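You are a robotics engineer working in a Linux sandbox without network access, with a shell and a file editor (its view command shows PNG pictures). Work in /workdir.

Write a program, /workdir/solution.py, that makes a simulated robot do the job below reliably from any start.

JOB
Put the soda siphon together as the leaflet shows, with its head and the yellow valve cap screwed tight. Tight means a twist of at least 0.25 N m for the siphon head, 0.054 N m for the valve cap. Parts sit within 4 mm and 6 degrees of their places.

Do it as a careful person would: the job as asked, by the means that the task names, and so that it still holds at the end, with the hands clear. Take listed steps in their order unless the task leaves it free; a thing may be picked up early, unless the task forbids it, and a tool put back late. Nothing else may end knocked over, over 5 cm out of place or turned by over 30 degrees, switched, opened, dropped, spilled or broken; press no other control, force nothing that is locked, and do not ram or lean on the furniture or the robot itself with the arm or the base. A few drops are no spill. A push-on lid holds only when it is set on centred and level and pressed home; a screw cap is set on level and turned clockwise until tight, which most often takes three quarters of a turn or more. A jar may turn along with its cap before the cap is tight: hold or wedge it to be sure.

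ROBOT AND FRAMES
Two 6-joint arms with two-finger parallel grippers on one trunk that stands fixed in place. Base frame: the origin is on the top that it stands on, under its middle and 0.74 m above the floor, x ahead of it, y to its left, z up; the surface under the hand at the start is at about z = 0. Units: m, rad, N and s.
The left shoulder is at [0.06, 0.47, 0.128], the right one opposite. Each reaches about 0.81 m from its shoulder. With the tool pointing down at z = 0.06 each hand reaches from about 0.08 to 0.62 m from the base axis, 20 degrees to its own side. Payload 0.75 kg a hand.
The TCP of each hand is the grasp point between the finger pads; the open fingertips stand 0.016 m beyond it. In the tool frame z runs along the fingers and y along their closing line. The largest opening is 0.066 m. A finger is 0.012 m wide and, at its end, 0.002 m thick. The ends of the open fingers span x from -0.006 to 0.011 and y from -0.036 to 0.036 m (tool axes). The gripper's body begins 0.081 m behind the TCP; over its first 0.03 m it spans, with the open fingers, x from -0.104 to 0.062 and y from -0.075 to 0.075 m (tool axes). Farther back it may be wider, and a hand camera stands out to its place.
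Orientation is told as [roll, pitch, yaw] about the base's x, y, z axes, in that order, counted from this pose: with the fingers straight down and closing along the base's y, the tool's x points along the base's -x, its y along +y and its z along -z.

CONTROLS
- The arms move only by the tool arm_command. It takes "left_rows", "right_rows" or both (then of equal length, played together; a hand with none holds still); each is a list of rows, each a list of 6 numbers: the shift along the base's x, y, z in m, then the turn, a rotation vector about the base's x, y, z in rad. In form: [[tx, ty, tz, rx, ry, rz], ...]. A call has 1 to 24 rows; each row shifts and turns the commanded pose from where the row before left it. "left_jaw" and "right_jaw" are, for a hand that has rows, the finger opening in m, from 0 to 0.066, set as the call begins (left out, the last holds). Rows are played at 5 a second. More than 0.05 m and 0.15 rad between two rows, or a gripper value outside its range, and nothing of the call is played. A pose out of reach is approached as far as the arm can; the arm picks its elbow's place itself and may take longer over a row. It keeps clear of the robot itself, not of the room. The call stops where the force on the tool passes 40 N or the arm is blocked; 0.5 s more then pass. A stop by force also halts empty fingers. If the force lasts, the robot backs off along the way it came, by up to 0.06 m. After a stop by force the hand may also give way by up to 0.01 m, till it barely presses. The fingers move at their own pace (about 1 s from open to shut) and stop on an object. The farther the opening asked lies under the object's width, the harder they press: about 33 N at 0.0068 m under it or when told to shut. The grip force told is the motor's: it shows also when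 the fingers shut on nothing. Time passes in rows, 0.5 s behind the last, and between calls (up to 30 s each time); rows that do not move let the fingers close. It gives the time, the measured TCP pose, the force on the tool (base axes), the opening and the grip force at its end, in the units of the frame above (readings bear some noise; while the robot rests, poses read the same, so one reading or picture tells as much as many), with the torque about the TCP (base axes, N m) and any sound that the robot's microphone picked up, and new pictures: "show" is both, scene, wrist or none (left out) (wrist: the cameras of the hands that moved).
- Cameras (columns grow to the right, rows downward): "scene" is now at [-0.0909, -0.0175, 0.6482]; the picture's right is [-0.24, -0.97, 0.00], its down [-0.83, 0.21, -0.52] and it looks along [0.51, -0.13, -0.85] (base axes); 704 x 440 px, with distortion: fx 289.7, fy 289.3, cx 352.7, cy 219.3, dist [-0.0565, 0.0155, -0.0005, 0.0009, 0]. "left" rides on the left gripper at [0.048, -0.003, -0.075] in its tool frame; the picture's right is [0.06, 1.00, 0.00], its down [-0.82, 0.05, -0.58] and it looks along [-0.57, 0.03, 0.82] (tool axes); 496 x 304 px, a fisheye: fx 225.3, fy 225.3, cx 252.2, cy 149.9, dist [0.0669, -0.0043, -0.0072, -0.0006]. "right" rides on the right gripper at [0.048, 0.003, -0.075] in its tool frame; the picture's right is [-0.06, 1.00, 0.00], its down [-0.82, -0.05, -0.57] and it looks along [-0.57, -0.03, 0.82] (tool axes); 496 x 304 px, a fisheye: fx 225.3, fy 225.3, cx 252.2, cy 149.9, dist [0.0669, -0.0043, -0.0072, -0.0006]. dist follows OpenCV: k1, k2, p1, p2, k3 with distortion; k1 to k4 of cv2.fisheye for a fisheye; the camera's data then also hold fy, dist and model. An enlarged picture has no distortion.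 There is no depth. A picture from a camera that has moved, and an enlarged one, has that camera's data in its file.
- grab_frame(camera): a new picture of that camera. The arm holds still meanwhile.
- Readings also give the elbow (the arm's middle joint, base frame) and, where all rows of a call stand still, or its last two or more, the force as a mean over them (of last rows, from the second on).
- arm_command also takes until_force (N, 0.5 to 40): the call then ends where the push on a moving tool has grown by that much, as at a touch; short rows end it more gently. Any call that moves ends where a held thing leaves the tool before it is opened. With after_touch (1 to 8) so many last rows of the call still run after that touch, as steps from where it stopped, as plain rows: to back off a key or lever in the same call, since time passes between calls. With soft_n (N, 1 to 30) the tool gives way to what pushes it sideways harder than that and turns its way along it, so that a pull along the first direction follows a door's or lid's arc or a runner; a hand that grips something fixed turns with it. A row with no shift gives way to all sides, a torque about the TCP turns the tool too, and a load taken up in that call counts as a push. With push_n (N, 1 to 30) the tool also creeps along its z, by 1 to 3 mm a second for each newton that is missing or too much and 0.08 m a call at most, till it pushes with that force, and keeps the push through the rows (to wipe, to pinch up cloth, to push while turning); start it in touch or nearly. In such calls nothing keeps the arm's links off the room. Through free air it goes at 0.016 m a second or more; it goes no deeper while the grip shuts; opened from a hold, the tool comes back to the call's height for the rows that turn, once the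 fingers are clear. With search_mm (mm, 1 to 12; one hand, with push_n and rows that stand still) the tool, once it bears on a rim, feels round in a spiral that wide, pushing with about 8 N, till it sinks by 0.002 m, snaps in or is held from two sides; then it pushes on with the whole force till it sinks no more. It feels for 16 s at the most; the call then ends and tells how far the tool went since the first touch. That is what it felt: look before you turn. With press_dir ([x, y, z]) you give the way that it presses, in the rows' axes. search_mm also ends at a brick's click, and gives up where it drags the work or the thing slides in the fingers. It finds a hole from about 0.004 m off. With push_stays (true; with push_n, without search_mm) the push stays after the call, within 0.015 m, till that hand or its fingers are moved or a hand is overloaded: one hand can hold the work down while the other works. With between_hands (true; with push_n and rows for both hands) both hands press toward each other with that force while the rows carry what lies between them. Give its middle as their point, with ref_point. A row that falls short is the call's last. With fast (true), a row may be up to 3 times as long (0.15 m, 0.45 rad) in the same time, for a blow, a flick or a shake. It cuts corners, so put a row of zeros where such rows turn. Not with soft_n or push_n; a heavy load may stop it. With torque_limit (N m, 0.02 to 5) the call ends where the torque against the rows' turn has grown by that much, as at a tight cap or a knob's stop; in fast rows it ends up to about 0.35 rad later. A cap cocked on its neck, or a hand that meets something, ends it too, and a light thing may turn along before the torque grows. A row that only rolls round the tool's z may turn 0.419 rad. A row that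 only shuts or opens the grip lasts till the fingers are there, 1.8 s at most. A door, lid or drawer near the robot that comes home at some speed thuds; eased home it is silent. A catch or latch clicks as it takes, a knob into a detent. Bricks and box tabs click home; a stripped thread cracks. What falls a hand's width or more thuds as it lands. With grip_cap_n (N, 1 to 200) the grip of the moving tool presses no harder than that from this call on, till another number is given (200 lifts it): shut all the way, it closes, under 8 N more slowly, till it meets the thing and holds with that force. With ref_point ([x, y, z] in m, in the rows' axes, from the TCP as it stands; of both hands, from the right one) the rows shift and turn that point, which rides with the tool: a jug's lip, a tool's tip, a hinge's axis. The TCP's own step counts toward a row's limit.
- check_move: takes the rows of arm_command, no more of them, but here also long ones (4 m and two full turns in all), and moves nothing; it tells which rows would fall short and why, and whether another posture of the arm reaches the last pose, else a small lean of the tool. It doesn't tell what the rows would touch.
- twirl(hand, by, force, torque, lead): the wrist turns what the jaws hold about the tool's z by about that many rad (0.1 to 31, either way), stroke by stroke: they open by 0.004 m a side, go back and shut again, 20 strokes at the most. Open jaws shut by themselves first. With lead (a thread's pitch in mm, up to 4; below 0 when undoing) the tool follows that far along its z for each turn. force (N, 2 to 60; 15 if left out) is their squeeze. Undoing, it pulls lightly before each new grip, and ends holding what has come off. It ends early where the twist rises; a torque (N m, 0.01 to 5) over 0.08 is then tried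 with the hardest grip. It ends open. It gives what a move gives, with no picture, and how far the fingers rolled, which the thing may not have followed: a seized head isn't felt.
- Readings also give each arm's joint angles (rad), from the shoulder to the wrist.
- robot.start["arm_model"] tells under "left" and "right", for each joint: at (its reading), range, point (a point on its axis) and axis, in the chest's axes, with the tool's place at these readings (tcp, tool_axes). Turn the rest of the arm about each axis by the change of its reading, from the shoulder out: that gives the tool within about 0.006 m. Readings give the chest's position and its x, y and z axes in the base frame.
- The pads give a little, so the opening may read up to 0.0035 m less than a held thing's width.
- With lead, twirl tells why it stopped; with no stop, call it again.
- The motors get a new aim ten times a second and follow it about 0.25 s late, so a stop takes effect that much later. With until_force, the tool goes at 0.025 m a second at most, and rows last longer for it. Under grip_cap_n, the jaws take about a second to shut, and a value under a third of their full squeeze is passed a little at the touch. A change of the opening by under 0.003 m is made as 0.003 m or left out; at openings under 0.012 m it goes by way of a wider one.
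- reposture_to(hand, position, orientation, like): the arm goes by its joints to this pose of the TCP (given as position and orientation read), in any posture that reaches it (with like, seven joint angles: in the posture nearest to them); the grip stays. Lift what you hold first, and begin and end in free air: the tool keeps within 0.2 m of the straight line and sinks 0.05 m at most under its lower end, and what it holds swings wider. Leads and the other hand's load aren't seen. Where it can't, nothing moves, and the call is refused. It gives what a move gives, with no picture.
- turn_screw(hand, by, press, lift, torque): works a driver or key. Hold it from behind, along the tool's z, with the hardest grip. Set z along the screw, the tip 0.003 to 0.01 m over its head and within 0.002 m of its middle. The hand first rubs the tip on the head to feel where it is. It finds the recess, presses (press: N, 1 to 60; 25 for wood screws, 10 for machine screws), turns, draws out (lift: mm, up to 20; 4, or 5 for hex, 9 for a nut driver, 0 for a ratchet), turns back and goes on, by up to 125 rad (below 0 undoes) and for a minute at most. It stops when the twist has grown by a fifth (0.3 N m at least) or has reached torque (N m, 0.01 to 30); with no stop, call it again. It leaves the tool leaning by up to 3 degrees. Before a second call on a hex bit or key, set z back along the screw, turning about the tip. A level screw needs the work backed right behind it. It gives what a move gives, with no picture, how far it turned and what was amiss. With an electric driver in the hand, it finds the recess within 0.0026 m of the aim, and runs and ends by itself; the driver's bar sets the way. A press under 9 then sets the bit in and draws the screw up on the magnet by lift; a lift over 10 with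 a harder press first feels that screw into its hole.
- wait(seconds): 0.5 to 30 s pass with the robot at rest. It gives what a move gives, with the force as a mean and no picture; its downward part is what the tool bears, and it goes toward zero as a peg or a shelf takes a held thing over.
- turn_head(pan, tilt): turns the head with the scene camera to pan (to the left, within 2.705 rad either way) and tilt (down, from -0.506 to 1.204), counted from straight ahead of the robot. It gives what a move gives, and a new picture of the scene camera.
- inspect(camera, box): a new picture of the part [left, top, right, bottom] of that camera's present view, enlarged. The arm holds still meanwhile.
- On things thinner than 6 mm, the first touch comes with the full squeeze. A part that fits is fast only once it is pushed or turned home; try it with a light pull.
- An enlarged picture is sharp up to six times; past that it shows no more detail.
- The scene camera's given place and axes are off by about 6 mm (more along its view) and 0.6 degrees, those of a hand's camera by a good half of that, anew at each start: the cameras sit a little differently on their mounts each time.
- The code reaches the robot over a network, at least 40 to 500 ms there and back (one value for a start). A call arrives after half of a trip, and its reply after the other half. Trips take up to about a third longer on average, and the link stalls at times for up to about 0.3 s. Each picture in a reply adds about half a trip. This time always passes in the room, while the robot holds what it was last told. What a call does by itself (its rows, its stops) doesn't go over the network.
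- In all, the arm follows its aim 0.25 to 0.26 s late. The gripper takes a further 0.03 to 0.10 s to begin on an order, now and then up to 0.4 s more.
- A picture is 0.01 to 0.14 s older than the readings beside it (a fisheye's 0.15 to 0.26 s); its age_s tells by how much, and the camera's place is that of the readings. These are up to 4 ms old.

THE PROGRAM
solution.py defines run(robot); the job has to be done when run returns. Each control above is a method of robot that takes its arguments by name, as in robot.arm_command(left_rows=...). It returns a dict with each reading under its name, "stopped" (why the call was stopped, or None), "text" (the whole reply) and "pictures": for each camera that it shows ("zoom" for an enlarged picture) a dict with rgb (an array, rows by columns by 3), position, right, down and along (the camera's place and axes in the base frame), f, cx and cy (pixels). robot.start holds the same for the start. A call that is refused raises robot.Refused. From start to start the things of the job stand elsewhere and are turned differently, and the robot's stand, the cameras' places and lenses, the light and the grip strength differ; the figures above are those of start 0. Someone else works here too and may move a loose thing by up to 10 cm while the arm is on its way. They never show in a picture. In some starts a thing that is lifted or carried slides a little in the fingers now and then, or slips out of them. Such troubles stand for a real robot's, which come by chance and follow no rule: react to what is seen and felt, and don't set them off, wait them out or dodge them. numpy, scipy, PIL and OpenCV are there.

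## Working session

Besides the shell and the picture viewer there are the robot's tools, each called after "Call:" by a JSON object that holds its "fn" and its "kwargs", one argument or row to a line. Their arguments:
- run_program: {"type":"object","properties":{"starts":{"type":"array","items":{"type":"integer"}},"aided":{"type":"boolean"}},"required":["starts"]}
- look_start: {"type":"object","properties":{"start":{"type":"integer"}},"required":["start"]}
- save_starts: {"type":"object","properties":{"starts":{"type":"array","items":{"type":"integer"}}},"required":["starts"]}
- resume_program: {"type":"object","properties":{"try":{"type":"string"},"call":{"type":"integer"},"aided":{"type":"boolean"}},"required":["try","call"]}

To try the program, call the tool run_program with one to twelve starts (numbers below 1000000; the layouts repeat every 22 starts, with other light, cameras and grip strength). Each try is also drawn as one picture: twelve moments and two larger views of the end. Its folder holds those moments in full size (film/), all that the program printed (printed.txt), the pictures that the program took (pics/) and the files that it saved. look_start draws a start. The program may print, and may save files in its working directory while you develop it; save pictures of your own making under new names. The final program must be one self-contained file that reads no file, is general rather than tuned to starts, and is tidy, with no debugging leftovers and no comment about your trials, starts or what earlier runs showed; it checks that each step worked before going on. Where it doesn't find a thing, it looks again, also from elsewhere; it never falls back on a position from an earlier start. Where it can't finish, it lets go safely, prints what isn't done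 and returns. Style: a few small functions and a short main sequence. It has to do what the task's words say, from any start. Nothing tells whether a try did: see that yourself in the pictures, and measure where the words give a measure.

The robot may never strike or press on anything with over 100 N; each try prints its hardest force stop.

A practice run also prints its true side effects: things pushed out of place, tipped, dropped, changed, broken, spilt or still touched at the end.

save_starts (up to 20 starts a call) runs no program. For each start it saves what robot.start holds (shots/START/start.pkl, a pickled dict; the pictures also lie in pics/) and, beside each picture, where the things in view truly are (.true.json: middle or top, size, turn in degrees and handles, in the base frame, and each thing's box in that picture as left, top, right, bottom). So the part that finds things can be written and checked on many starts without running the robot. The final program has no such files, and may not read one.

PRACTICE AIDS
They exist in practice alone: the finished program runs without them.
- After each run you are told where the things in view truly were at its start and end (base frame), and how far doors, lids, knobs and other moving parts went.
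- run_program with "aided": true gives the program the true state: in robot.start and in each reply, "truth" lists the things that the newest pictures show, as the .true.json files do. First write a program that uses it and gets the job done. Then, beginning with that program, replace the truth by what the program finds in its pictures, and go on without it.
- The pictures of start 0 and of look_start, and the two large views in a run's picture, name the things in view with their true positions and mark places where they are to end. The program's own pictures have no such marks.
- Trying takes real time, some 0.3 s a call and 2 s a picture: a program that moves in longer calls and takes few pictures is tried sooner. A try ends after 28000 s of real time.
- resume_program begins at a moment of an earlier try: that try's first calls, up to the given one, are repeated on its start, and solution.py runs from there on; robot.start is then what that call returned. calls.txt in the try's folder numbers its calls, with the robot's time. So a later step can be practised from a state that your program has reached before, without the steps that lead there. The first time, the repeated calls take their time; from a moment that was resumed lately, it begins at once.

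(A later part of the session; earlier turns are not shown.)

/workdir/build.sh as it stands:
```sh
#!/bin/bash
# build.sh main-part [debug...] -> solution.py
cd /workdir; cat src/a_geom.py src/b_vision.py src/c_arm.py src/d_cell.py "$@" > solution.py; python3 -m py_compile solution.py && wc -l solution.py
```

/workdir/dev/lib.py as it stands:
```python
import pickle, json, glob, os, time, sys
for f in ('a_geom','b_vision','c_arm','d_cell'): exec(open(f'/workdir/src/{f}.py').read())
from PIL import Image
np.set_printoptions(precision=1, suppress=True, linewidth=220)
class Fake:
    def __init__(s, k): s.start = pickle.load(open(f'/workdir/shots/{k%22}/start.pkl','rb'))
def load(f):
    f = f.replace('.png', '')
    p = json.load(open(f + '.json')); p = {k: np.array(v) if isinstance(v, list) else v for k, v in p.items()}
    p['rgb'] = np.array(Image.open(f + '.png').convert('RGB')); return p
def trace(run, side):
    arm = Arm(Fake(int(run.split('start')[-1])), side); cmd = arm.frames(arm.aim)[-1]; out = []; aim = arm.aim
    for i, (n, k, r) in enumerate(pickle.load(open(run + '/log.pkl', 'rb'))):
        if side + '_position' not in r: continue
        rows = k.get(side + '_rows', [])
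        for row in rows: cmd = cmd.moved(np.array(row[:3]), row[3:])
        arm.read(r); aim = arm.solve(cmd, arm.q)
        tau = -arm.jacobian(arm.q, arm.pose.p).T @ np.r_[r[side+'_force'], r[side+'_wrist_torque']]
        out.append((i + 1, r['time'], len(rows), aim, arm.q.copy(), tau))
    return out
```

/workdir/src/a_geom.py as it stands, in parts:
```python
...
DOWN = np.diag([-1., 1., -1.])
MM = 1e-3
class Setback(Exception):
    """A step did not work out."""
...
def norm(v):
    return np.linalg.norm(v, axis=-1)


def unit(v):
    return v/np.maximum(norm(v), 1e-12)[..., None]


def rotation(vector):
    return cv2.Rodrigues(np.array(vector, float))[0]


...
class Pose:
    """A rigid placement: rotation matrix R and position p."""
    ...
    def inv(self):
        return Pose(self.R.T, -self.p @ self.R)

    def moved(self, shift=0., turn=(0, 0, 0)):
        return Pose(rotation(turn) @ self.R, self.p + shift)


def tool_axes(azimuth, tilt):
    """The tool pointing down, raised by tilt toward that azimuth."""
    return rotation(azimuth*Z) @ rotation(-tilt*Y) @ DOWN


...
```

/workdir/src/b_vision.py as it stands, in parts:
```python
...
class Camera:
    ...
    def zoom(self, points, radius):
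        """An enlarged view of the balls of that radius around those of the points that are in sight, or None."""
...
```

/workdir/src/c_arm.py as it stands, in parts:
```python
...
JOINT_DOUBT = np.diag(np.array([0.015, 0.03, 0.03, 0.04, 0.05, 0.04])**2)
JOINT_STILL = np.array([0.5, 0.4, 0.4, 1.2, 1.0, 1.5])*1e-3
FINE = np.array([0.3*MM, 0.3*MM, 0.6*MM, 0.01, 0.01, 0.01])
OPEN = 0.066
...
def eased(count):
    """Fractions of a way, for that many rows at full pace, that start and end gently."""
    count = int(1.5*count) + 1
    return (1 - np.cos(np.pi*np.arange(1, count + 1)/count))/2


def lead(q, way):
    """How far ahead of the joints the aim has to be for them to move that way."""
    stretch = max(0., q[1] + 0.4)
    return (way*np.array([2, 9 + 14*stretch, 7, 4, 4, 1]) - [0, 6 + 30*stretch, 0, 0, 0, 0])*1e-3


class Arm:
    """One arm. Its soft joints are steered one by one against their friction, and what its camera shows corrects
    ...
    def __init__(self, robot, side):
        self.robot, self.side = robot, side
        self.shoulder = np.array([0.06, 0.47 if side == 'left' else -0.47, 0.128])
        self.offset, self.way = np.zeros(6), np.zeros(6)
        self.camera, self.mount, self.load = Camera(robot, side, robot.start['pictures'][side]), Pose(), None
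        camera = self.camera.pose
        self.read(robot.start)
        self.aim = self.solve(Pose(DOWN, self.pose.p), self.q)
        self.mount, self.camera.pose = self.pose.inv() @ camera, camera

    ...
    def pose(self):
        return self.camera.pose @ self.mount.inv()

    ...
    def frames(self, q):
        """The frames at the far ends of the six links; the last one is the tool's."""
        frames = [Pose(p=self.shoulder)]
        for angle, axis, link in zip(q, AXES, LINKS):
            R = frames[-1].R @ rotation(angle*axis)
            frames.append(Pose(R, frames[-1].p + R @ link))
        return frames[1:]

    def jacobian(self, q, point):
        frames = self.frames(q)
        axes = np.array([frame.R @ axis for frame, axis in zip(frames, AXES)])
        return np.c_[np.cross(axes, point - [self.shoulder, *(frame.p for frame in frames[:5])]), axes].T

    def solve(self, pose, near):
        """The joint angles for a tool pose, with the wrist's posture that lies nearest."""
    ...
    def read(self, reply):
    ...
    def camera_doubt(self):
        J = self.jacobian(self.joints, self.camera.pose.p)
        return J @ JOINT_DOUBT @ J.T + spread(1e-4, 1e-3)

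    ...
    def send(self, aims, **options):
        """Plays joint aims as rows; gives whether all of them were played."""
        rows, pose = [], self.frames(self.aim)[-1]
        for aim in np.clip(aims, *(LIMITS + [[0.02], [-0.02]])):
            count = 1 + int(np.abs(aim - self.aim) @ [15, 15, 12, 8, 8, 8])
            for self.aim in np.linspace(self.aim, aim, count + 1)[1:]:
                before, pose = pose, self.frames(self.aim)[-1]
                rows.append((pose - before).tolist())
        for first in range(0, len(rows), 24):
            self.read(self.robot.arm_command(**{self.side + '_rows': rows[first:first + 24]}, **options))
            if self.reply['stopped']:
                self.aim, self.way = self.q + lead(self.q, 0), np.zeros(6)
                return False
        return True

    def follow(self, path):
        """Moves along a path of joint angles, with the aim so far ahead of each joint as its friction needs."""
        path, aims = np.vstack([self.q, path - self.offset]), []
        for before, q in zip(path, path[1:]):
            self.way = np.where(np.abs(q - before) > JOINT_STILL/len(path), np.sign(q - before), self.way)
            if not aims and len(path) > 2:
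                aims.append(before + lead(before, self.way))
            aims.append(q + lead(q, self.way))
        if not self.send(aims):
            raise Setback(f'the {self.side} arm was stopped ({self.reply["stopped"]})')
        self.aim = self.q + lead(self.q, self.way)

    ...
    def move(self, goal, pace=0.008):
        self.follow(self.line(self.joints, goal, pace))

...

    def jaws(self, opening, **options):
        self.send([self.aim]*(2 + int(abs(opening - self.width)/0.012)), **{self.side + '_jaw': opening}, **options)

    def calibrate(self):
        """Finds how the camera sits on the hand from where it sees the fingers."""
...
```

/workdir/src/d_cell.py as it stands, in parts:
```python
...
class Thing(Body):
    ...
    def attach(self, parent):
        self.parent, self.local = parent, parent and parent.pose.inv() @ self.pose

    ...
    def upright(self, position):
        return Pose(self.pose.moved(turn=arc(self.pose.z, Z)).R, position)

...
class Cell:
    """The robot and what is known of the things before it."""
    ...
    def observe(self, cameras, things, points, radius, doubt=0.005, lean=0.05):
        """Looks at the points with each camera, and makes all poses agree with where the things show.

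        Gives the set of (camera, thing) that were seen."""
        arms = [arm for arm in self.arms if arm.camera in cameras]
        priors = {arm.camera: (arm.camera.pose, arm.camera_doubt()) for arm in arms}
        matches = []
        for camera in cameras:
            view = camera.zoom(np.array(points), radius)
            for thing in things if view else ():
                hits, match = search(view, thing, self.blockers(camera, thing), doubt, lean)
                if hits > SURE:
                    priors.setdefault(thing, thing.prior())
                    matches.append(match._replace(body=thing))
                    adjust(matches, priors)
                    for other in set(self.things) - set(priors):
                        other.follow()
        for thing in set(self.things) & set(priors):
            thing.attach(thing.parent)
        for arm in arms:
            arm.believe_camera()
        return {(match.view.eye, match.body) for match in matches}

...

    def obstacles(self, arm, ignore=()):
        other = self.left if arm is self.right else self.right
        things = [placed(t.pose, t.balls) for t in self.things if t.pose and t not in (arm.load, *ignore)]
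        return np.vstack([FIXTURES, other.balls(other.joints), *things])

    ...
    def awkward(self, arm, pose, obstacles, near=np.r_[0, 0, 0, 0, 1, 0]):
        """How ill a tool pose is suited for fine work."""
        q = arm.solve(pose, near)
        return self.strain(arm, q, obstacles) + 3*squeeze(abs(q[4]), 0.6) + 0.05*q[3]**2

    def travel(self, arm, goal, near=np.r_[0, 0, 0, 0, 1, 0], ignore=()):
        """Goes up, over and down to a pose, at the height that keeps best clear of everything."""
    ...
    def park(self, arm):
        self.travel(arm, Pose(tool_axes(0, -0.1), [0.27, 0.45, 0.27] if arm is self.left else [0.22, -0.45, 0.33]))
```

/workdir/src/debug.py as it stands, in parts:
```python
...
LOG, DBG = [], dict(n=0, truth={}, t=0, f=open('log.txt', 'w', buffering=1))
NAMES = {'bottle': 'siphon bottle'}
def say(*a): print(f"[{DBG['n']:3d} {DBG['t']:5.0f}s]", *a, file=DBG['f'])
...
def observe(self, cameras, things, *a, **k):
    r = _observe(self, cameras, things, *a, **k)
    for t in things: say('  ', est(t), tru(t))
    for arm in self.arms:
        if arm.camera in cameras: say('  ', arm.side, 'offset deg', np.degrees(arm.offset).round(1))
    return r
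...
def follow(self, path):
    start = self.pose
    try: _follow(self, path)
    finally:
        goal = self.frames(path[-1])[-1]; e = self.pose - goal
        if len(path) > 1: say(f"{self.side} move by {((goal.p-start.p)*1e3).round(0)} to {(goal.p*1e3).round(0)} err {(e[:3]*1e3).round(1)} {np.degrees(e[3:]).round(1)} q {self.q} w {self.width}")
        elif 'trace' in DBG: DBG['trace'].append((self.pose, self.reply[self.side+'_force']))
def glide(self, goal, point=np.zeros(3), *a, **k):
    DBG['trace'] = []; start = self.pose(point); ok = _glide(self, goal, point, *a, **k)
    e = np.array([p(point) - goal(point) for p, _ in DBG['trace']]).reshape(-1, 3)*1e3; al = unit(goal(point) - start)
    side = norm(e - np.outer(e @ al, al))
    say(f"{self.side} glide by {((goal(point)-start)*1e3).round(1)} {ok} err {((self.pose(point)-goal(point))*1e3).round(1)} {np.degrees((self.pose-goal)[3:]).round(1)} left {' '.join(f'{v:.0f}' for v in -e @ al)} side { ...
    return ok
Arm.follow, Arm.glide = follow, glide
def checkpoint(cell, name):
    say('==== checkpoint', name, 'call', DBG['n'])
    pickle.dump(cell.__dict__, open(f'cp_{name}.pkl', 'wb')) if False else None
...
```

```bash
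cd /workdir && python3 - <<'EOF'
exec(open('/workdir/dev/lib.py').read())
for run,side,lo,hi in (('009','left',8,62),('009','right',73,120),('008','left',7,70)):
    T=[t for t in trace(f'/workdir/runs/{run}_start3',side) if lo<=t[0]<=hi]
    E=np.array([(t[3]-t[4])*1e3 for t in T]); D=np.diff([t[3]*1e3 for t in T],axis=0)
    for j in (0,3,5): print(run,side,j,'e',' '.join(f'{v:3.0f}' for v in E[1:,j])); print(run,side,j,'d',' '.join(f'{v:3.0f}' for v in D[:,j]))
EOF
python3 -c "
import pickle
L=pickle.load(open('/workdir/runs/009_start3/log.pkl','rb'))
for i in (24,25,26): print(L[i][1], L[i][2]['time'])
print(L[25][2]['text'])"
```

```text
009 left 0 e  -8 -10  -4  -4  -6  -2  -3   0  -2  -4   1  -2  -8  -4   2  -1  -8  -6  -4  -5  -4   1   1  -1  -2  -2   1  -1  -3   3   3  -1  -5  -6  -6  -6  -1  -1  -2  -2  -5  -4  -2  -0   0   1   3  -0  -3   1   1   0  -4  -4
009 left 0 d  -3  -3  -2   9  -7   6  -4   6   0  -6   6   0  -6  -2  11   5  -6  -2  -6  -5  -1   4   1   1   0   0   4   2  -6   6   2   0  -7  -1  -0  -1   5   0  -0  -0  -5   0   0   0   0   2   2   3  -6   5   1   0  -4  -1
009 left 3 e  25  21  13  20  15  15   8   7  14  10   9   6  18   9   3   9  18  14  13  12   6   2  14  14  14  14   8  18  10   3   6  15  12  18  15  10  18  10  12  17   9  10  10   2   7   5   6   9  11   9  12   6  12   6
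009 left 3 d  15   8 -10   1  12 -19  15 -21  13  -9  13 -16  11   4 -18   0  11   1   2   3   0 -14  12   3   0   0 -13  10   1 -15   0  11   1 -11  21 -17  11  -1 -15  17 -10   0   0   0   6  -2  -3  -0  10 -14  13 -13  10 -10
009 left 5 e -20 -17 -10 -15 -11 -14  -5  -8 -11  -9  -6  -9 -13  -7   1 -11 -20  -9  -6  -8  -6  -5  -4  -8 -10 -10  -5  -9  -7  -3  -2  -7  -9 -17 -13  -9 -11  -9 -12 -11  -6  -6  -7  -1  -6  -6  -5  -7  -7  -6  -5  -6  -7  -6
009 left 5 d  -5 -13   4   5  -4   7  -7  10  -5  -1   3   0  -4  -2  11   8 -11  -7   3  -7  -1   1   3   0   0   0   4   2  -5   5   2   1  -6  -1  -7   4   2  -4   6  -6   5   0   0   0  -4   0   1   2  -3   4   0   1  -0  -3
009 right 0 e  -7  -2  -2  -7  -5  -0  -2  -6  -6  -4   1   0  -5  -5  -9  -5   3   2  -4  -4  -2   2   2   1  -4  -5  -5  -3   2  -0  -6  -2   3  -1  -7  -6  -2  -3  -3  -4  -4  -6  -2  -5  -1  -1  -5
009 right 0 d  -2  10   6 -11  -2   6   1  -8  -1   0   6   1  -5  -1  -4  -5   7   4  -5   0   0   8   3   0  -5  -1  -1   0   5   1  -6  -2   8   1  -7  -2   5  -0   0   0   0  -5   5  -4   5   0  -4
009 right 3 e   8   8   9  10   9   2   9   2   4   8  -2   2   5  -2   6   7  -4  -2   6   4   2  -2  -0   6   1  10   6   2   8   5  10   4   8   3   8   4   9   3   3   5   4   5  -2   6   5   2  12
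009 right 3 d   1   1   0   1   1  -9   9  -9   1  10 -11  -2  11 -12  -0  16 -14  -2   9   0   0  -7   0   9 -10  10   2 -11  11 -10  13 -11  10 -12  11 -10  12 -11   0   0   0  10 -14   9  -0  -9  13
009 right 5 e  -3  -5  -3  -4  -2   3   3  -2  -4  -6  -4   1  -0  -3  -9  -6   2  -2  -5  -5  -6   2   0  -5  -7  -3   0   1  -3  -3  -0   1  -2  -4  -5  -4  -5  -9  -9 -10 -10  -3  -2  -4  -5  -7  -6
009 right 5 d   0   2   2  -6   1   4   3  -4  -4  -2  -2   4   2  -0  -9  -5   5   5  -6   0   0   8   5  -3  -3  -2   7   1   0  -5   3   1   1  -4  -1  -0   3  -5   0   0   0  -2   8  -3  -0  -1  -2
008 left 0 e   0   1   0   0   1  -1   0   1  -2  -3   0  -1  -1  -1  -0   0  -1   1   2  -5  -5  -5  -4  -3  -4  -4  -4  -3  -1  -2  -3  -0  -3  -3  -1  -1  -3   1   2  -1   5   7   7   8   6   7   8   7   7   7   9   7   8   8   8   9   7   5   7   4   7  -0   1
008 left 0 d   4   4   4   4   4   4   4   4   4   4   4   4   4   4   4   4   4   4   4 -13  -4  -4  -4  -4  -4  -4  -4  -4  -4  -4  -4  -4  -4  -4  -4  -4  -4  -4  -4  -4  13   4   4   4   4   4   4   4   4   4   4   4   4   4   4   4   4   4   4   4   4 -13  -4
008 left 3 e   7   4   8   8   9   9   8   7  11  12  10  10  11  10  10   9  11   8   7  13  11  12  12  11  11  12  13  11   8   9  12   7  10   9  11   9  11  10   8  10   7   4   4   2   5   3   2   5   5   2   1   3   4   4   3   2   3   5   2   6   3   9   8
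008 left 3 d  -3  -3  -3  -3  -3  -3  -3  -3  -3  -3  -3  -3  -3  -3  -3  -3  -3  -3  -3   9   3   3   3   3   3   3   3   3   3   3   3   3   3   3   3   3   3   3   3   3 -10  -3  -3  -3  -3  -3  -3  -3  -3  -3  -3  -3  -3  -3  -3  -3  -3  -3  -3  -3  -3   9   3
008 left 5 e  -6  -4  -4  -4  -4  -5  -2  -2  -7  -8  -5  -6  -6  -5  -5  -4  -6  -3  -1  -9  -9  -9  -9  -8  -9  -9  -9  -8  -3  -5  -9  -4  -8  -7  -7  -5  -7  -5  -3  -7   0   4   4   6   1   3   5   2   2   5   8   5   3   4   5   6   3   2   6   0   4  -4  -2
008 left 5 d   4   4   4   4   4   4   4   4   4   4   4   4   4   4   4   4   4   4   4 -14  -4  -4  -4  -4  -4  -4  -4  -4  -4  -4  -4  -4  -4  -4  -4  -4  -4  -4  -4  -4  15   4   4   4   4   4   4   4   4   4   4   4   4   4   4   4   4   4   4   4   4 -14  -4
{'left_rows': [[-0.0014755464251495765, -0.0009920354858691804, 0.001363617352863833, -0.008395246947787148, -0.005185869242036469, 0.0027339092374026462]]} 46.9
{'left_rows': [[-0.001174992794536589, -1.283715065786284e-05, -0.00015114172184443886, -0.0021856014591109616, 0.003895892489375892, 0.0031199571412046383]]} 47.8
{'left_rows': [[-0.0024154626883247654, -0.0015864852591312428, 0.0005220670271142702, -0.00663015657337443, -0.005472913014646024, -0.007867924327215267]]} 48.7
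time: 47.8
left_position: [0.1522, -0.0579, 0.2891]
left_orientation: [-0.004, -0.707, -1.391]
left_force: [2.4, -10.4, 4.9]
left_wrist_torque: [0.26, 0.11, 0.01]
left_grip_width: 0.066
left_gripper_force: 0.1
left_joint angles: [1.398, 0.164, 0.0, 1.318, 0.0, 0.955, 0.005]
left_elbow: [0.0781, 0.3639, 0.4141]
right_position: [0.216, -0.4509, 0.3347]
right_orientation: [0.007, 0.098, 0.0]
right_force: [2.7, 0.3, 0.7]
right_wrist_torque: [0.03, -0.02, -0.03]
right_grip_width: 0.066
right_gripper_force: 0.0
right_joint angles: [0.098, -0.529, 0.0, 1.702, 0.019, 2.066, 0.106]
right_elbow: [-0.0399, -0.48, 0.417]
left joints allow a turn about the tool's z of: [2.967, -2.967]
chest position: [-0.0001, -0.0001, 0.128]
chest axes: [[1.0, 0.0, 0.0], [0.0, 1.0, 0.0], [0.0, 0.0, 1.0]]
head pan, tilt: [0.0, 1.15]
```

```bash
cd /workdir && cat > src/t2.py <<'EOF'
def run(robot):
    cell = Cell(robot); L = cell.left
    L.move(Pose(DOWN, L.pose.p - 0.03*X + 0.03*Y), 0.02)
    cell.travel(L, Pose(tool_axes(-1.45, 0.7), [0.09, -0.03, 0.33]))
    def row(x=0, y=0, z=0, rx=0): return [x*1e-3, y*1e-3, z*1e-3, rx, 0, 0]
    kinds = dict(A=lambda s, a: ([row(1.5*s)], {}), rot=lambda s, a: ([row(1.5*s, rx=0.01*a)], {}), tinyrot=lambda s, a: ([row(1.5*s, rx=0.0005*a)], {}),
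                 small=lambda s, a: ([row(0.5*s)], {}), y3=lambda s, a: ([row(1.5*s, 3*a)], {}), z3=lambda s, a: ([row(1.5*s, 0, 3*a)], {}),
                 until=lambda s, a: ([row(1.5*s)], dict(until_force=30)), big=lambda s, a: ([row(4*s)], {}), A2=lambda s, a: ([row(1.5*s)], {}))
    s = 1
    for name, kind in kinds.items():
        robot.arm_command(left_rows=[row(5*s)]); xs, c = [], 0
        for i in range(30):
            rows, k = kind(s, (-1)**i); c += rows[0][0]
            r = robot.arm_command(left_rows=rows, **k)
            xs.append((r['left_position'][0] - c)*1e3)
        xs = np.array(xs); xs -= np.polyval(np.polyfit(range(30), xs, 1), range(30))
        say(name, xs.round(1), 'sd', xs.std().round(2), 'step sd', np.diff(xs).std().round(2))
        s = -s
EOF
./build.sh src/t2.py src/debug.py
```

```text
716 solution.py
```

Call:
{"fn": "run_program", "kwargs": {
  "starts": [3],
  "aided": true
}}

```text
start 3: the program ran to its end; ended at 262 s after 284 calls; force stops 0; side effects: none; picture: runs/010_start3/film.png
truly, at the start (base frame, m): siphon bottle middle [0.163, -0.055, 0.111], turned -79.0 degrees; neck sleeve middle [0.212, 0.254, 0.034], turned -98.0 degrees; sealing ring middle [0.202, 0.185, 0.035], turned -98.0 degrees; riser tube middle [0.192, 0.116, 0.108], turned -98.0 degrees; siphon head middle [0.164, -0.209, 0.036], turned -104.0 degrees; valve cap middle [0.19, -0.327, 0.009], turned -119.0 degrees; leaflet middle [0.378, -0.386, 0.133], turned -99.0 degrees; drying block middle [0.202, 0.185, 0.017], turned -98.0 degrees
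truly, at the end (base frame, m): siphon bottle middle [0.163, -0.055, 0.111], turned -79.0 degrees; neck sleeve middle [0.212, 0.254, 0.034], turned -98.0 degrees; sealing ring middle [0.202, 0.185, 0.035], turned -98.0 degrees; riser tube middle [0.192, 0.116, 0.108], turned -98.0 degrees; siphon head middle [0.164, -0.209, 0.036], turned -104.0 degrees; valve cap middle [0.19, -0.327, 0.009], turned -119.0 degrees; leaflet middle [0.378, -0.386, 0.133], turned -99.0 degrees; drying block middle [0.202, 0.185, 0.017], turned -98.0 degrees
```

```bash
cd /workdir && tail -9 runs/010_start3/log.txt | cut -c1-260
```

```text
[ 36    45s] A [ 0.2 -0.3 -0.2  0.1 -0.   0.2  0.1  0.4  0.1 -0.4  0.8 -0.7  0.3  0.4 -0.2 -0.5 -0.4  0.6  0.4 -0.7 -0.7 -0.6  0.5  0.  -0.6  0.6  0.3  0.2  0.2 -0.1] sd 0.41 step sd 0.62
[ 67    72s] rot [-0.1 -0.2  0.7  1.   0.   0.   0.1  0.3  0.4 -0.5 -0.4 -0.4 -0.3 -0.3 -0.5 -0.2 -0.  -0.4  0.3  0.   0.1  0.3 -0.5 -0.7 -0.7 -0.1  0.1 -0.1  0.9  1.2] sd 0.47 step sd 0.44
[ 98   100s] tinyrot [-0.1 -0.7 -0.1  0.8  0.7  0.9  0.8  0.4 -0.  -0.6  0.1 -0.1 -0.6 -0.1 -0.7 -0.7 -0.5  0.1 -0.3 -0.5 -0.2 -0.5 -0.1 -0.7  0.3  0.4  0.4  0.6  0.7  0.4] sd 0.51 step sd 0.46
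[129   127s] small [ 0.7  0.7 -0.2 -0.1 -0.1 -0.2  0.2 -0.2 -0.6 -0.3 -0.4 -0.4 -0.  -0.   0.1 -0.3  0.1  0.2  0.5  0.6 -0.4 -0.2  0.1  0.1  0.1 -0.1 -0.1 -0.2  0.2  0.2] sd 0.31 step sd 0.33
[160   154s] y3 [ 0.5  0.1  0.4  0.1  0.2 -0.   0.5 -0.5  0.1 -0.4 -0.3  0.1 -0.3 -0.7  0.6 -0.5 -0.2 -0.6 -0.4 -0.9 -0.  -0.5  0.5  0.2  1.3  0.1  0.4 -0.1  0.1  0.1] sd 0.46 step sd 0.62
[191   181s] z3 [-0.3  0.6  0.3 -0.6 -0.5 -1.7 -0.6 -0.3  0.1  0.6  0.7  1.1  0.9  0.4 -0.2  0.  -0.5 -0.   0.1  0.5  1.2  0.4 -0.6 -0.4  0.1  0.3 -0.2 -0.7 -0.4 -0.3] sd 0.6 step sd 0.57
[222   208s] until [-0.1  0.1 -0.8  0.8 -0.2  0.3  0.   0.3 -0.5 -0.2 -0.4 -0.  -0.2 -0.1 -0.   1.5  0.1 -0.1  0.1 -0.1  0.1 -0.4 -0.5  0.3  0.3 -0.3  0.6 -0.2 -0.4  0. ] sd 0.43 step sd 0.67
[253   235s] big [-1.1 -0.1  0.5  0.1  0.5  1.3 -0.1  0.4 -0.2 -0.1 -0.7 -0.4  0.3 -0.7 -0.  -0.4  0.  -0.5 -0.4 -0.1  1.1  1.2  0.4 -0.5  0.5 -0.6  0.3 -0.4 -0.4  0.2] sd 0.56 step sd 0.7
[284   262s] A2 [-0.7 -1.1 -0.2  0.1 -0.1 -0.5  0.2  0.4 -0.7 -0.1 -0.1  0.3 -0.4  1.   1.1  1.5  0.8 -0.   0.7  0.4  0.9  0.2  0.2 -0.4 -0.2 -0.3 -0.3 -0.4 -0.7 -1.2] sd 0.64 step sd 0.57
```

```bash
cd /workdir && cat > dev/simarm.py <<'EOF'
exec(open('/workdir/dev/lib.py').read())
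class Sim:
    """Rough model of one arm for tuning the tracker."""
    def __init__(s, side, seed):
        s.start = Fake(3).start; s.side = side; s.k = Arm(s, side); s.rng = np.random.default_rng(seed)
        s.cmd = s.k.frames(s.k.aim)[-1]; s.q = s.k.q.copy(); s.n = np.zeros(3); s.aim = s.k.aim.copy(); s.calls = 0
        s.f = np.exp(s.rng.normal(size=6)*0.2); s.b = s.rng.normal(size=6)*[1, 3, 3, 1, 2, 1]*1e-3
    def phys(s, T):
        st = max(0, s.q[1] + .4); slack = np.array([3, 9 + 14*st, 7.5, 4, 4, 2.5])*1e-3*s.f; sag = np.array([0, -6 - 30*st, 0, 0, 0, 0])*1e-3 + s.b
        for _ in range(int(round(T/.025))):
            e = np.round(s.aim/1.534e-3)*1.534e-3 - sag - s.q; c = np.clip(e, -slack, slack)
            s.q = s.q + .025*((e - c)/[.13, .075, .08, .17, .18, .04] + c/[8, 20, 4, 4, 4, 1])
    def arm_command(s, **k):
        s.calls += 1; s.phys(0.2)
        for row in k[s.side + '_rows']:
            for _ in range(2):
                s.cmd = s.cmd.moved(np.array(row[:3])/2, np.array(row[3:])/2)
                s.n = s.n*0.85 + s.rng.normal(size=3)*0.32e-3*(1 + norm(row[:3])/0.03)
                s.aim = s.k.solve(s.cmd.moved(s.n), s.aim); s.phys(0.1)
        s.phys(0.25); return s.reply()
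    def wait(s, seconds): s.phys(seconds); return s.reply()
    def reply(s):
        p = s.k.frames(s.q)[-1]; r = dict(s.start); d = s.side
        r[d+'_position'] = (p.p + s.rng.normal(size=3)*7e-5).round(4); r[d+'_orientation'] = Rotation.from_matrix(p.R @ DOWN).as_euler('xyz').round(3)
        r[d+'_joint angles'] = np.insert((s.q/1.745e-3).round()*1.745e-3*([-1,1,1,-1,1,-1] if d == 'left' else 1), 2, 0); return r
def trial(cls, n=12):
    out = []
    for name, side, g in (('L', 'left', Pose(tool_axes(-1.4, 0.7), [0.15, -0.06, 0.29])), ('R', 'right', Pose(DOWN, [0.15, -0.05, 0.30])), ('Lp', 'left', Pose(tool_axes(-0.5, 0.6), [0.18, 0.2, 0.08]))):
        side_e, end_e, calls, hold = [], [], [], []
        for seed in range(n):
            sim = Sim(side, seed); arm = cls(sim, side); rng = np.random.default_rng(seed)
            arm.follow(np.linspace(arm.q, arm.solve(g.moved(.05*Z if name != 'R' else -.05*Y), np.r_[0,0,0,0,1,0]), 30)); arm.move(g)
            for rep in range(2):
                c = sim.calls; g2 = g.moved(rng.normal(size=3)*.002); arm.glide(g2); p = arm.pose.p; arm.read(sim.wait(3)); hold.append(arm.pose.p - p); end_e.append(arm.pose.p - g2.p); calls.append(sim.calls - c)
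            tr = []; old = arm.read; arm.read = lambda r: (old(r), tr.append(arm.pose.p - g2.p))
            ok = arm.glide(g2.moved(-0.025*Z)); side_e += [t[:2] for t in tr if -0.02 < t[2] < -0.006]
        s = norm(np.array(side_e))*1e3
        out.append(f"{name}: side rms {np.sqrt((s**2).mean()):.2f} >1.8 {np.mean(s>1.8):.2f} end {np.sqrt((np.array(end_e)**2).mean(0))*1e3} hold {np.sqrt((np.array(hold)**2).mean(0))*1e3} calls {np.mean(calls):.1f}")
    return ' | '.join(out)
EOF
python3 - <<'EOF'
exec(open('/workdir/dev/simarm.py').read())
print('now', trial(Arm))
def make(gain, jump, zs, pen, rest, rs=0.015):
    FINE = np.array([0.3*MM, 0.3*MM, zs*MM, rs, rs, rs])
    class A(Arm):
        def nudge(self, error, ahead, point):
            J, options = self.jacobian(self.joints, point)/FINE[:, None], []
            for used in product([1], [1, 0], [1, 0], [1], [1], [1]):
                step = np.linalg.solve((J*used).T @ (J*used) + 400*np.eye(6), (J*used).T @ (error/FINE))
                options.append((norm(J @ step - error/FINE)**2 + pen*np.sum(((step*self.way <= 0)*used)[1:3]), step))
            step = min(options, key=lambda option: option[0])[1]
            stiff = np.array([0,1,1,0,0,0], bool)
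            way = np.where(stiff, np.where(step != 0, np.sign(step), self.way), np.clip(self.way + step/jump, -1, 1))
            aim = self.aim + step + lead(self.q + step, way) - lead(self.q, self.way); self.way = way
            self.send([aim])
        def glide(self, goal, point=np.zeros(3), step=3*MM):
            along = unit(goal(point) - self.pose(point))
            for _ in range(int(1.5*norm(goal(point) - self.pose(point))/step) + 10):
                error = np.r_[goal(point) - self.pose(point), (goal - self.pose)[3:]]
                left = error[:3] @ along
                if norm(error/FINE) < 2.5: break
                ahead = np.r_[along*np.clip(left - step/2, 0, step), 0, 0, 0]
                error[:3] -= along*max(left - step/2, 0)
                self.nudge(gain*error + ahead, ahead, self.pose(point))
            if rest: self.send([self.aim - lead(self.q, self.way) + lead(self.q, 0)]); self.way = np.zeros(6)
    return A
for p in [(0.6,2e-3,1.5,3,0),(0.6,2e-3,1.5,3,1),(0.6,6e-3,1.5,3,1),(0.6,1,1.5,3,1),(0.35,3e-3,1.5,3,1),(0.9,1,1.5,3,1),(0.6,4e-3,1,3,1),(0.6,4e-3,1.5,1,1),(0.6,4e-3,1.5,8,1)]: print(p, trial(make(*p)))
EOF
```

```text
now L: side rms 0.87 >1.8 0.06 end [0.6 0.6 1. ] hold [0.5 0.5 0.7] calls 3.4 | R: side rms 0.89 >1.8 0.04 end [0.7 1.  2.1] hold [0.5 0.4 0.7] calls 3.6 | Lp: side rms 0.91 >1.8 0.02 end [0.4 1.2 1.2] hold [0.3 1.  0.8] calls 3.1
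(0.6, 0.002, 1.5, 3, 0) L: side rms 0.73 >1.8 0.00 end [0.6 0.6 1.1] hold [0.5 0.5 0.8] calls 3.5 | R: side rms 1.15 >1.8 0.09 end [0.6 0.5 1. ] hold [0.5 0.4 0.6] calls 3.1 | Lp: side rms 0.95 >1.8 0.04 end [0.5 0.7 1.8] hold [0.2 0.7 0.8] calls 3.2
(0.6, 0.002, 1.5, 3, 1) L: side rms 0.72 >1.8 0.02 end [0.4 0.4 1. ] hold [0.2 0.3 0.7] calls 4.5 | R: side rms 0.65 >1.8 0.04 end [0.5 0.5 1.7] hold [0.3 0.2 0.5] calls 3.2 | Lp: side rms 0.63 >1.8 0.00 end [0.4 0.7 1. ] hold [0.2 0.5 0.5] calls 3.7
(0.6, 0.006, 1.5, 3, 1) L: side rms 0.68 >1.8 0.00 end [0.5 0.4 1.3] hold [0.3 0.3 0.6] calls 5.0 | R: side rms 0.66 >1.8 0.04 end [0.3 0.5 1.8] hold [0.3 0.3 0.4] calls 3.8 | Lp: side rms 0.77 >1.8 0.00 end [0.4 0.6 1. ] hold [0.2 0.5 0.4] calls 4.1
(0.6, 1, 1.5, 3, 1) L: side rms 1.21 >1.8 0.09 end [1.1 0.4 0.9] hold [0.6 0.3 0.7] calls 4.7 | R: side rms 0.77 >1.8 0.02 end [0.4 0.6 1.7] hold [0.4 0.3 0.5] calls 4.1 | Lp: side rms 0.83 >1.8 0.02 end [0.7 0.6 0.9] hold [0.2 0.4 0.4] calls 4.2
(0.35, 0.003, 1.5, 3, 1) L: side rms 0.75 >1.8 0.04 end [0.4 0.4 2.1] hold [0.3 0.3 0.6] calls 5.8 | R: side rms 0.44 >1.8 0.00 end [0.4 0.5 2.2] hold [0.3 0.2 0.5] calls 4.4 | Lp: side rms 0.71 >1.8 0.00 end [0.5 0.9 1.2] hold [0.1 0.6 0.6] calls 6.0
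(0.9, 1, 1.5, 3, 1) L: side rms 1.46 >1.8 0.16 end [1.3 0.8 1.4] hold [0.5 0.3 0.8] calls 4.7 | R: side rms 1.17 >1.8 0.14 end [0.7 0.7 1.2] hold [0.4 0.3 0.5] calls 3.8 | Lp: side rms 0.95 >1.8 0.05 end [0.8 0.8 0.8] hold [0.3 0.5 0.5] calls 3.5
(0.6, 0.004, 1, 3, 1) L: side rms 0.75 >1.8 0.03 end [0.6 0.4 1.2] hold [0.4 0.2 0.7] calls 4.9 | R: side rms 0.63 >1.8 0.04 end [0.5 0.5 1.4] hold [0.3 0.3 0.5] calls 3.3 | Lp: side rms 0.69 >1.8 0.00 end [0.4 0.8 0.9] hold [0.2 0.5 0.5] calls 3.6
(0.6, 0.004, 1.5, 1, 1) L: side rms 0.72 >1.8 0.02 end [0.6 0.3 1.3] hold [0.4 0.3 0.8] calls 4.5 | R: side rms 0.73 >1.8 0.02 end [0.5 0.6 1.4] hold [0.3 0.2 0.5] calls 3.2 | Lp: side rms 0.71 >1.8 0.02 end [0.4 0.5 0.9] hold [0.2 0.5 0.4] calls 3.4
(0.6, 0.004, 1.5, 8, 1) L: side rms 0.56 >1.8 0.00 end [0.6 0.5 2.5] hold [0.3 0.3 0.7] calls 5.6 | R: side rms 0.00 >1.8 0.00 end [0.5 0.6 1.8] hold [0.4 0.2 0.5] calls 3.8 | Lp: side rms 0.96 >1.8 0.06 end [0.4 0.7 1.3] hold [0.2 0.6 0.5] calls 5.3
```

```bash
cd /workdir && python3 - <<'EOF'
s=open('src/c_arm.py').read()
a=s.index('    def follow(self'); b=s.index('    def jaws(self')
new='''    def drive(self, aims):
        if not self.send(aims):
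            raise Setback(f'the {self.side} arm was stopped ({self.reply["stopped"]})')

    def follow(self, path):
        """Moves along a path of joint angles, with the aim so far ahead of each joint as its friction needs."""
        path = np.vstack([self.q, path - self.offset])
        ways = np.clip(np.diff(path, axis=0)*len(path)/0.004, -1, 1)
        aims = [q + lead(q, way) for q, way in zip(path, [ways[0], *ways])]
        self.drive([*aims, aims[-1], path[-1] + lead(path[-1], 0)])
        self.aim = self.q + lead(self.q, 0)

    def line(self, start, goal, pace):
        """Joint angles along the straight way from joint angles to a tool pose, at pace (m a row)."""
        pose, path = self.frames(start)[-1], [start]
        step = goal - pose
        for share in eased(max(norm(step[:3]), norm(step[3:])/5)/pace):
            path.append(self.solve(pose.moved(share*step[:3], share*step[3:]), path[-1]))
        return np.array(path[1:])

    def move(self, goal, pace=0.008):
        self.follow(self.line(self.joints, goal, pace))

    def nudge(self, change, point, way):
        """One small step of a point; gives the joints' new ways. Shoulder and elbow only turn back where it pays."""
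        J, options = self.jacobian(self.joints, point)/FINE[:, None], []
        for used in product([1], [1, 0], [1, 0], [1], [1], [1]):
            step = np.linalg.solve((J*used).T @ (J*used) + 400*np.eye(6), (J*used).T @ (change/FINE))
            options.append((norm(J @ step - change/FINE)**2 + 3*np.sum((used*(step*way <= 0))[1:3]), step))
        step = min(options, key=lambda option: option[0])[1]
        new_way = np.clip(way + step/[4e-3, 1e-6, 1e-6, 4e-3, 4e-3, 4e-3], -1, 1)
        self.drive([self.aim + step + lead(self.q + step, new_way) - lead(self.q, way)])
        return new_way

    def glide(self, goal, point=np.zeros(3), step=3*MM, give=12*MM):
        """Takes a point of the tool frame straight to its place in small, corrected steps.

        Ends early where something holds it back by `give`; gives the distance that is left."""
        start, way, told = self.pose(point), np.zeros(6), 0.
        along = unit(goal(point) - start)
        for _ in range(int(1.5*norm(goal(point) - start)/step) + 9):
            error = np.r_[goal(point) - self.pose(point), (goal - self.pose)[3:]]
            if norm(error/FINE) < 2.2 or told - (self.pose(point) - start) @ along > give:
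                break
            far = max(error[:3] @ along - step/2, 0)
            change = 0.6*error + np.r_[along*(min(far, step) - 0.6*far), 0, 0, 0]
            told += change[:3] @ along*(far > 0)
            way = self.nudge(change, self.pose(point), way)
        if way.any():
            self.drive([self.aim - lead(self.q, way) + lead(self.q, 0)])
        return norm(goal(point) - self.pose(point))

'''
s=s[:a]+new+s[b:]
s=s.replace("self.offset, self.way = np.zeros(6), np.zeros(6)","self.offset = np.zeros(6)").replace("self.aim, self.way = self.q + lead(self.q, 0), np.zeros(6)","self.aim = self.q + lead(self.q, 0)")
s=s.replace("JOINT_STILL = np.array([0.5, 0.4, 0.4, 1.2, 1.0, 1.5])*1e-3\n","").replace("0.6*MM, 0.01, 0.01, 0.01","1*MM, 0.015, 0.015, 0.015").replace("np.array([2, 9 + 14*stretch, 7, 4, 4, 1])","np.array([2.5, 9 + 14*stretch, 7, 4, 4, 2])")
open('src/c_arm.py','w').write(s)

s=open('src/d_cell.py').read()
s=s.replace('''        arms = [arm for arm in self.arms if arm.camera in cameras]
        priors = {arm.camera: (arm.camera.pose, arm.camera_doubt()) for arm in arms}
        matches = []
        for camera in cameras:
            view = camera.zoom(np.array(points), radius)
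''','''        reply = self.robot.wait(seconds=1)
        for arm in self.arms:
            arm.read(reply)
        arms, matches = [arm for arm in self.arms if arm.camera in cameras], []
        priors = {arm.camera: (arm.camera.pose, arm.camera_doubt()) for arm in arms}
        for camera, view in [(camera, camera.zoom(np.array(points), radius)) for camera in cameras]:
''')
open('src/d_cell.py','w').write(s)

s=open('src/debug.py').read()
s=s.replace('''        if len(path) > 1: say(''','''        say(''').replace('''        elif 'trace' in DBG: DBG['trace'].append((self.pose, self.reply[self.side+'_force']))
''','''_drive = Arm.drive
def drive(self, aims):
    _drive(self, aims); DBG.setdefault('trace', []).append((self.pose, 0))
Arm.drive = drive
''').replace("{ok} err","err")
s=s.replace('''def checkpoint''','''_jaws = Arm.jaws
def jaws(self, opening, **k):
    _jaws(self, opening, **k); say(self.side, 'jaws', opening, k, '->', self.width, self.reply[self.side + '_gripper_force'])
Arm.jaws = jaws
def checkpoint''')
open('src/debug.py','w').write(s)
EOF
cat > src/e_job.py <<'EOF'
# ---------------------------------------------------------------- the steps of the job

# Where the pads (a point of the tool frame) take a part (a height on its axis), how wide it is there, and the tilts
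# of the tool that suit it; then the height of its seat on the part below, and how far over that it first meets it.
Handling = namedtuple('Handling', 'pad height width tilts seat entry')
HANDLING = {
    'neck sleeve': Handling((0.002, 0, 0.009), 0.0025, 0.035, (0.6, 0.5, 0.7, 0.8, 0.9), 0.222, 0.05),
    'sealing ring': Handling((0.0035, 0, 0.012), 0.0055, 0.035, (0.5, 0.6, 0.7, 0.8), 0.005, 0.006),
    'riser tube': Handling((0.002, 0, 0.009), 0.007, 0.018, (1.0, 0.9, 1.1, 1.2, 1.3), 0.008, 0.1905),
    'siphon head': Handling((0, 0, 0.012), 0.014, 0.0496, (0.,), 0.209, 0.04),
    'valve cap': Handling((0, 0, 0.012), 0.009, 0.02, (0.,), 0.061, 0.01)}
SPINS = np.radians(np.arange(0, 360, 10))


def grip_pose(part, spin, tilt):
    """The tool's pose in the part's frame."""
    how, axes = HANDLING[part.name], tool_axes(spin, tilt)
    return Pose(axes, how.height*Z - axes @ how.pad)


def backed(pose, distance):
    return pose.moved(distance*(0.2*Z - pose.z))


def placing(cell, arm, part, below, grip):
    """The best way round to hold a part over its seat: its cost, and the part's pose on the seat."""
    how, obstacles = HANDLING[part.name], cell.obstacles(arm, [part])
    seats = [Pose(rotation(spin*Z), below.pose(how.seat*Z)) for spin in SPINS]
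    costs = [sum(cell.awkward(arm, seat.moved(lift*Z) @ grip, obstacles) for lift in (0.01, how.entry + 0.02)) for seat in seats]
    return min(costs), seats[np.argmin(costs)]


def choose_grip(cell, arm, part, below):
    obstacles, options = cell.obstacles(arm, [part]), []
    for rank, tilt in enumerate(HANDLING[part.name].tilts):
        later = placing(cell, arm, part, below, grip_pose(part, 0, tilt))[0] + 0.1*rank
        for spin in SPINS:
            pose = part.pose @ grip_pose(part, spin, tilt)
            cost = sum(cell.awkward(arm, p, obstacles) for p in (pose, backed(pose, 0.06), pose.moved(0.04*Z)))
            options.append((cost + later, spin, tilt))
    return grip_pose(part, *min(options)[1:])


def pick(cell, arm, part, grip):
    """Closes in on a part under the hand's camera, takes it and draws it straight up."""
    how = HANDLING[part.name]
    arm.jaws(min(OPEN, how.width + 0.026))
    cell.travel(arm, backed(part.pose @ grip, 0.06))
    for back, doubt, lean in ((0.025, 0.025, 0.09), (0., 0.008, 0.04), (0., 0.004, 0.03)):
        if not cell.observe([arm.camera], [part], part.pose([how.height*Z]), 0.03 + doubt, doubt, lean):
            raise Setback(f'the {part.name} is not where it was seen')
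        (arm.move if back else arm.glide)(backed(part.pose @ grip, back))
    arm.jaws(0.)
    if abs(arm.width + 0.002 - how.width) > 0.005:
        raise Setback(f'the fingers missed the {part.name}')
    part.attach(arm)
    depth = max(0, part.sunk - part.shape.corners[:, 1].min())
    arm.load, part.sunk = part, -1.
    arm.glide(arm.pose.moved((depth + 0.008)*Z), step=4*MM)
    cell.observe([arm.camera], [part], part.pose([how.height*Z]), 0.045, 0.008, 0.15)


def line_up(cell, arm, part, below, lift, doubt, lean):
    """Looks from all sides, then brings the held part upright and centred to that height over its seat."""
    how, cameras = HANDLING[part.name], [arm.camera, cell.scene, cell.other(arm).camera]
    seat = below.pose(how.seat*Z)
    mouth = seat + max(how.entry + part.shape.corners[:, 1].min(), 0)*Z
    points = [mouth - 0.01*Z, mouth + 0.025*Z]
    cell.observe(cameras, list(dict.fromkeys([part, cell.bottle, below])), points, 0.032 + doubt, doubt, lean)
    goal = part.upright(below.pose(how.seat*Z) + lift*Z) @ part.local.inv()
    return goal, part.local(-min(how.entry, lift)*Z)


def stack(cell, part, below):
    arm, how = cell.left, HANDLING[part.name]
    pick(cell, arm, part, choose_grip(cell, arm, part, below))
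    grip = part.local.inv()
    cell.travel(arm, placing(cell, arm, part, below, grip)[1].moved((how.entry + 0.03)*Z) @ grip)
    arm.move(line_up(cell, arm, part, below, how.entry + 0.015, 0.025, 0.09)[0])
    arm.glide(*line_up(cell, arm, part, below, how.entry + 0.01, 0.006, 0.04))
    for lift in [*np.arange(how.entry - 0.012, 0.02, -0.045), 0.008 if how.entry > 0.01 else 0.003]:
        goal, point = line_up(cell, arm, part, below, lift, 0.004, 0.03)
        arm.glide(goal, point)
    line_up(cell, arm, part, below, lift, 0.004, 0.03)
    arm.jaws(how.width + 0.016)
    arm.load = None
    part.pose = part.upright(below.pose(how.seat*Z))
    part.attach(cell.bottle)
    arm.move(backed(arm.pose, 0.04))
    cell.observe([cell.scene, cell.right.camera, arm.camera], [cell.bottle, part], part.pose([-0.01*Z]), 0.04, 0.008, 0.1)


def watch(cell, arm):
    """Sets a hand's camera to look at the bottle's neck from the side."""
    poses = [Pose(tool_axes(spin, 0.7), cell.bottle.pose.p + 0.27*Z - 0.12*rotation(spin*Z) @ X) for spin in SPINS]
    obstacles = cell.obstacles(arm)
    cell.travel(arm, min(poses, key=lambda pose: cell.awkward(arm, pose, obstacles) - abs(pose.z[1])))
    cell.observe([arm.camera], [cell.bottle], cell.bottle.pose([0.19*Z]), 0.07, 0.025, 0.09)


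EOF
python3 - <<'EOF'
s=open('/workdir/src/d_cell.py').read()
s=s.replace('''    def obstacles(self, arm, ignore=()):
        other = self.left if arm is self.right else self.right
''','''    def other(self, arm):
        return self.left if arm is self.right else self.right

    def obstacles(self, arm, ignore=()):
        other = self.other(arm)
''')
open('/workdir/src/d_cell.py','w').write(s)
EOF
cat > src/t1.py <<'EOF'
def run(robot):
    cell = Cell(robot)
    for arm in cell.arms:
        arm.move(Pose(DOWN, arm.pose.p - 0.03*X + 0.03*np.sign(arm.shoulder[1])*Y), 0.02)
        cell.park(arm)
        arm.calibrate()
    for box in ([150,130,360,330],[340,130,550,330]):
        robot.inspect(camera='scene', box=box)
    def cheat():
        robot.grab_frame(camera='scene')
        for t in cell.things:
            e = DBG['truth'][NAMES.get(t.name, t.name)]
            if not t.parent: t.pose = Pose(rotation(np.radians(e['yaw'] + 90)*Z), [*e['centre'][:2], t.level])
    cheat()
    bottle, sleeve, ring, tube, head, cap = cell.things
    cell.observe([cell.scene], [bottle], bottle.pose([[0,0,.03],[0,0,.2]]), 0.055, 0.015, 0.02)
    watch(cell, cell.right)
    for part, below in ((sleeve, bottle), (ring, sleeve), (tube, ring)):
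        say('=====', part.name)
        cell.observe([cell.scene], [part], part.pose([0*Z]), 0.05, 0.015, 0.02)
        stack(cell, part, below)
EOF
./build.sh src/e_job.py src/t1.py src/debug.py
```

```text
834 solution.py
```

Call:
{"fn": "run_program", "kwargs": {
  "starts": [3],
  "aided": true
}}

```text
start 3: the program ran to its end; ended at 287 s after 166 calls; force stops 0; side effects: siphon holder is still touched; siphon seal is still touched; picture: runs/011_start3/film.png
truly, at the start (base frame, m): siphon bottle middle [0.163, -0.055, 0.111], turned -79.0 degrees; neck sleeve middle [0.212, 0.254, 0.034], turned -98.0 degrees; sealing ring middle [0.202, 0.185, 0.035], turned -98.0 degrees; riser tube middle [0.192, 0.116, 0.108], turned -98.0 degrees; siphon head middle [0.164, -0.209, 0.036], turned -104.0 degrees; valve cap middle [0.19, -0.327, 0.009], turned -119.0 degrees; leaflet middle [0.378, -0.386, 0.133], turned -99.0 degrees; drying block middle [0.202, 0.185, 0.017], turned -98.0 degrees
truly, at the end (base frame, m): siphon bottle middle [0.163, -0.055, 0.111], turned -79.0 degrees; neck sleeve middle [0.162, -0.055, 0.2], turned -24.0 degrees; sealing ring middle [0.202, 0.184, 0.035], turned -99.0 degrees; riser tube middle [0.191, 0.116, 0.108], turned -98.0 degrees; siphon head middle [0.164, -0.209, 0.036], turned -104.0 degrees; valve cap middle [0.19, -0.327, 0.009], turned -119.0 degrees; drying block middle [0.201, 0.185, 0.017], turned -98.0 degrees; leaflet middle [0.378, -0.386, 0.133], turned -99.0 degrees
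Traceback (most recent call last):
  File "solution.py", line 832, in run
    try: _run(Rec(robot))
         ~~~~^^^^^^^^^^^^
  File "solution.py", line 750, in run
    stack(cell, part, below)
    ~~~~~^^^^^^^^^^^^^^^^^^^
  File "solution.py", line 705, in stack
    pick(cell, arm, part, choose_grip(cell, arm, part, below))
    ~~~~^^^^^^^^^^^^^^^^^^^^^^^^^^^^^^^^^^^^^^^^^^^^^^^^^^^^^^
  File "solution.py", line 684, in pick
    raise Setback(f'the fingers missed the {part.name}')
<run_path>.Setback: the fingers missed the sealing ring
```

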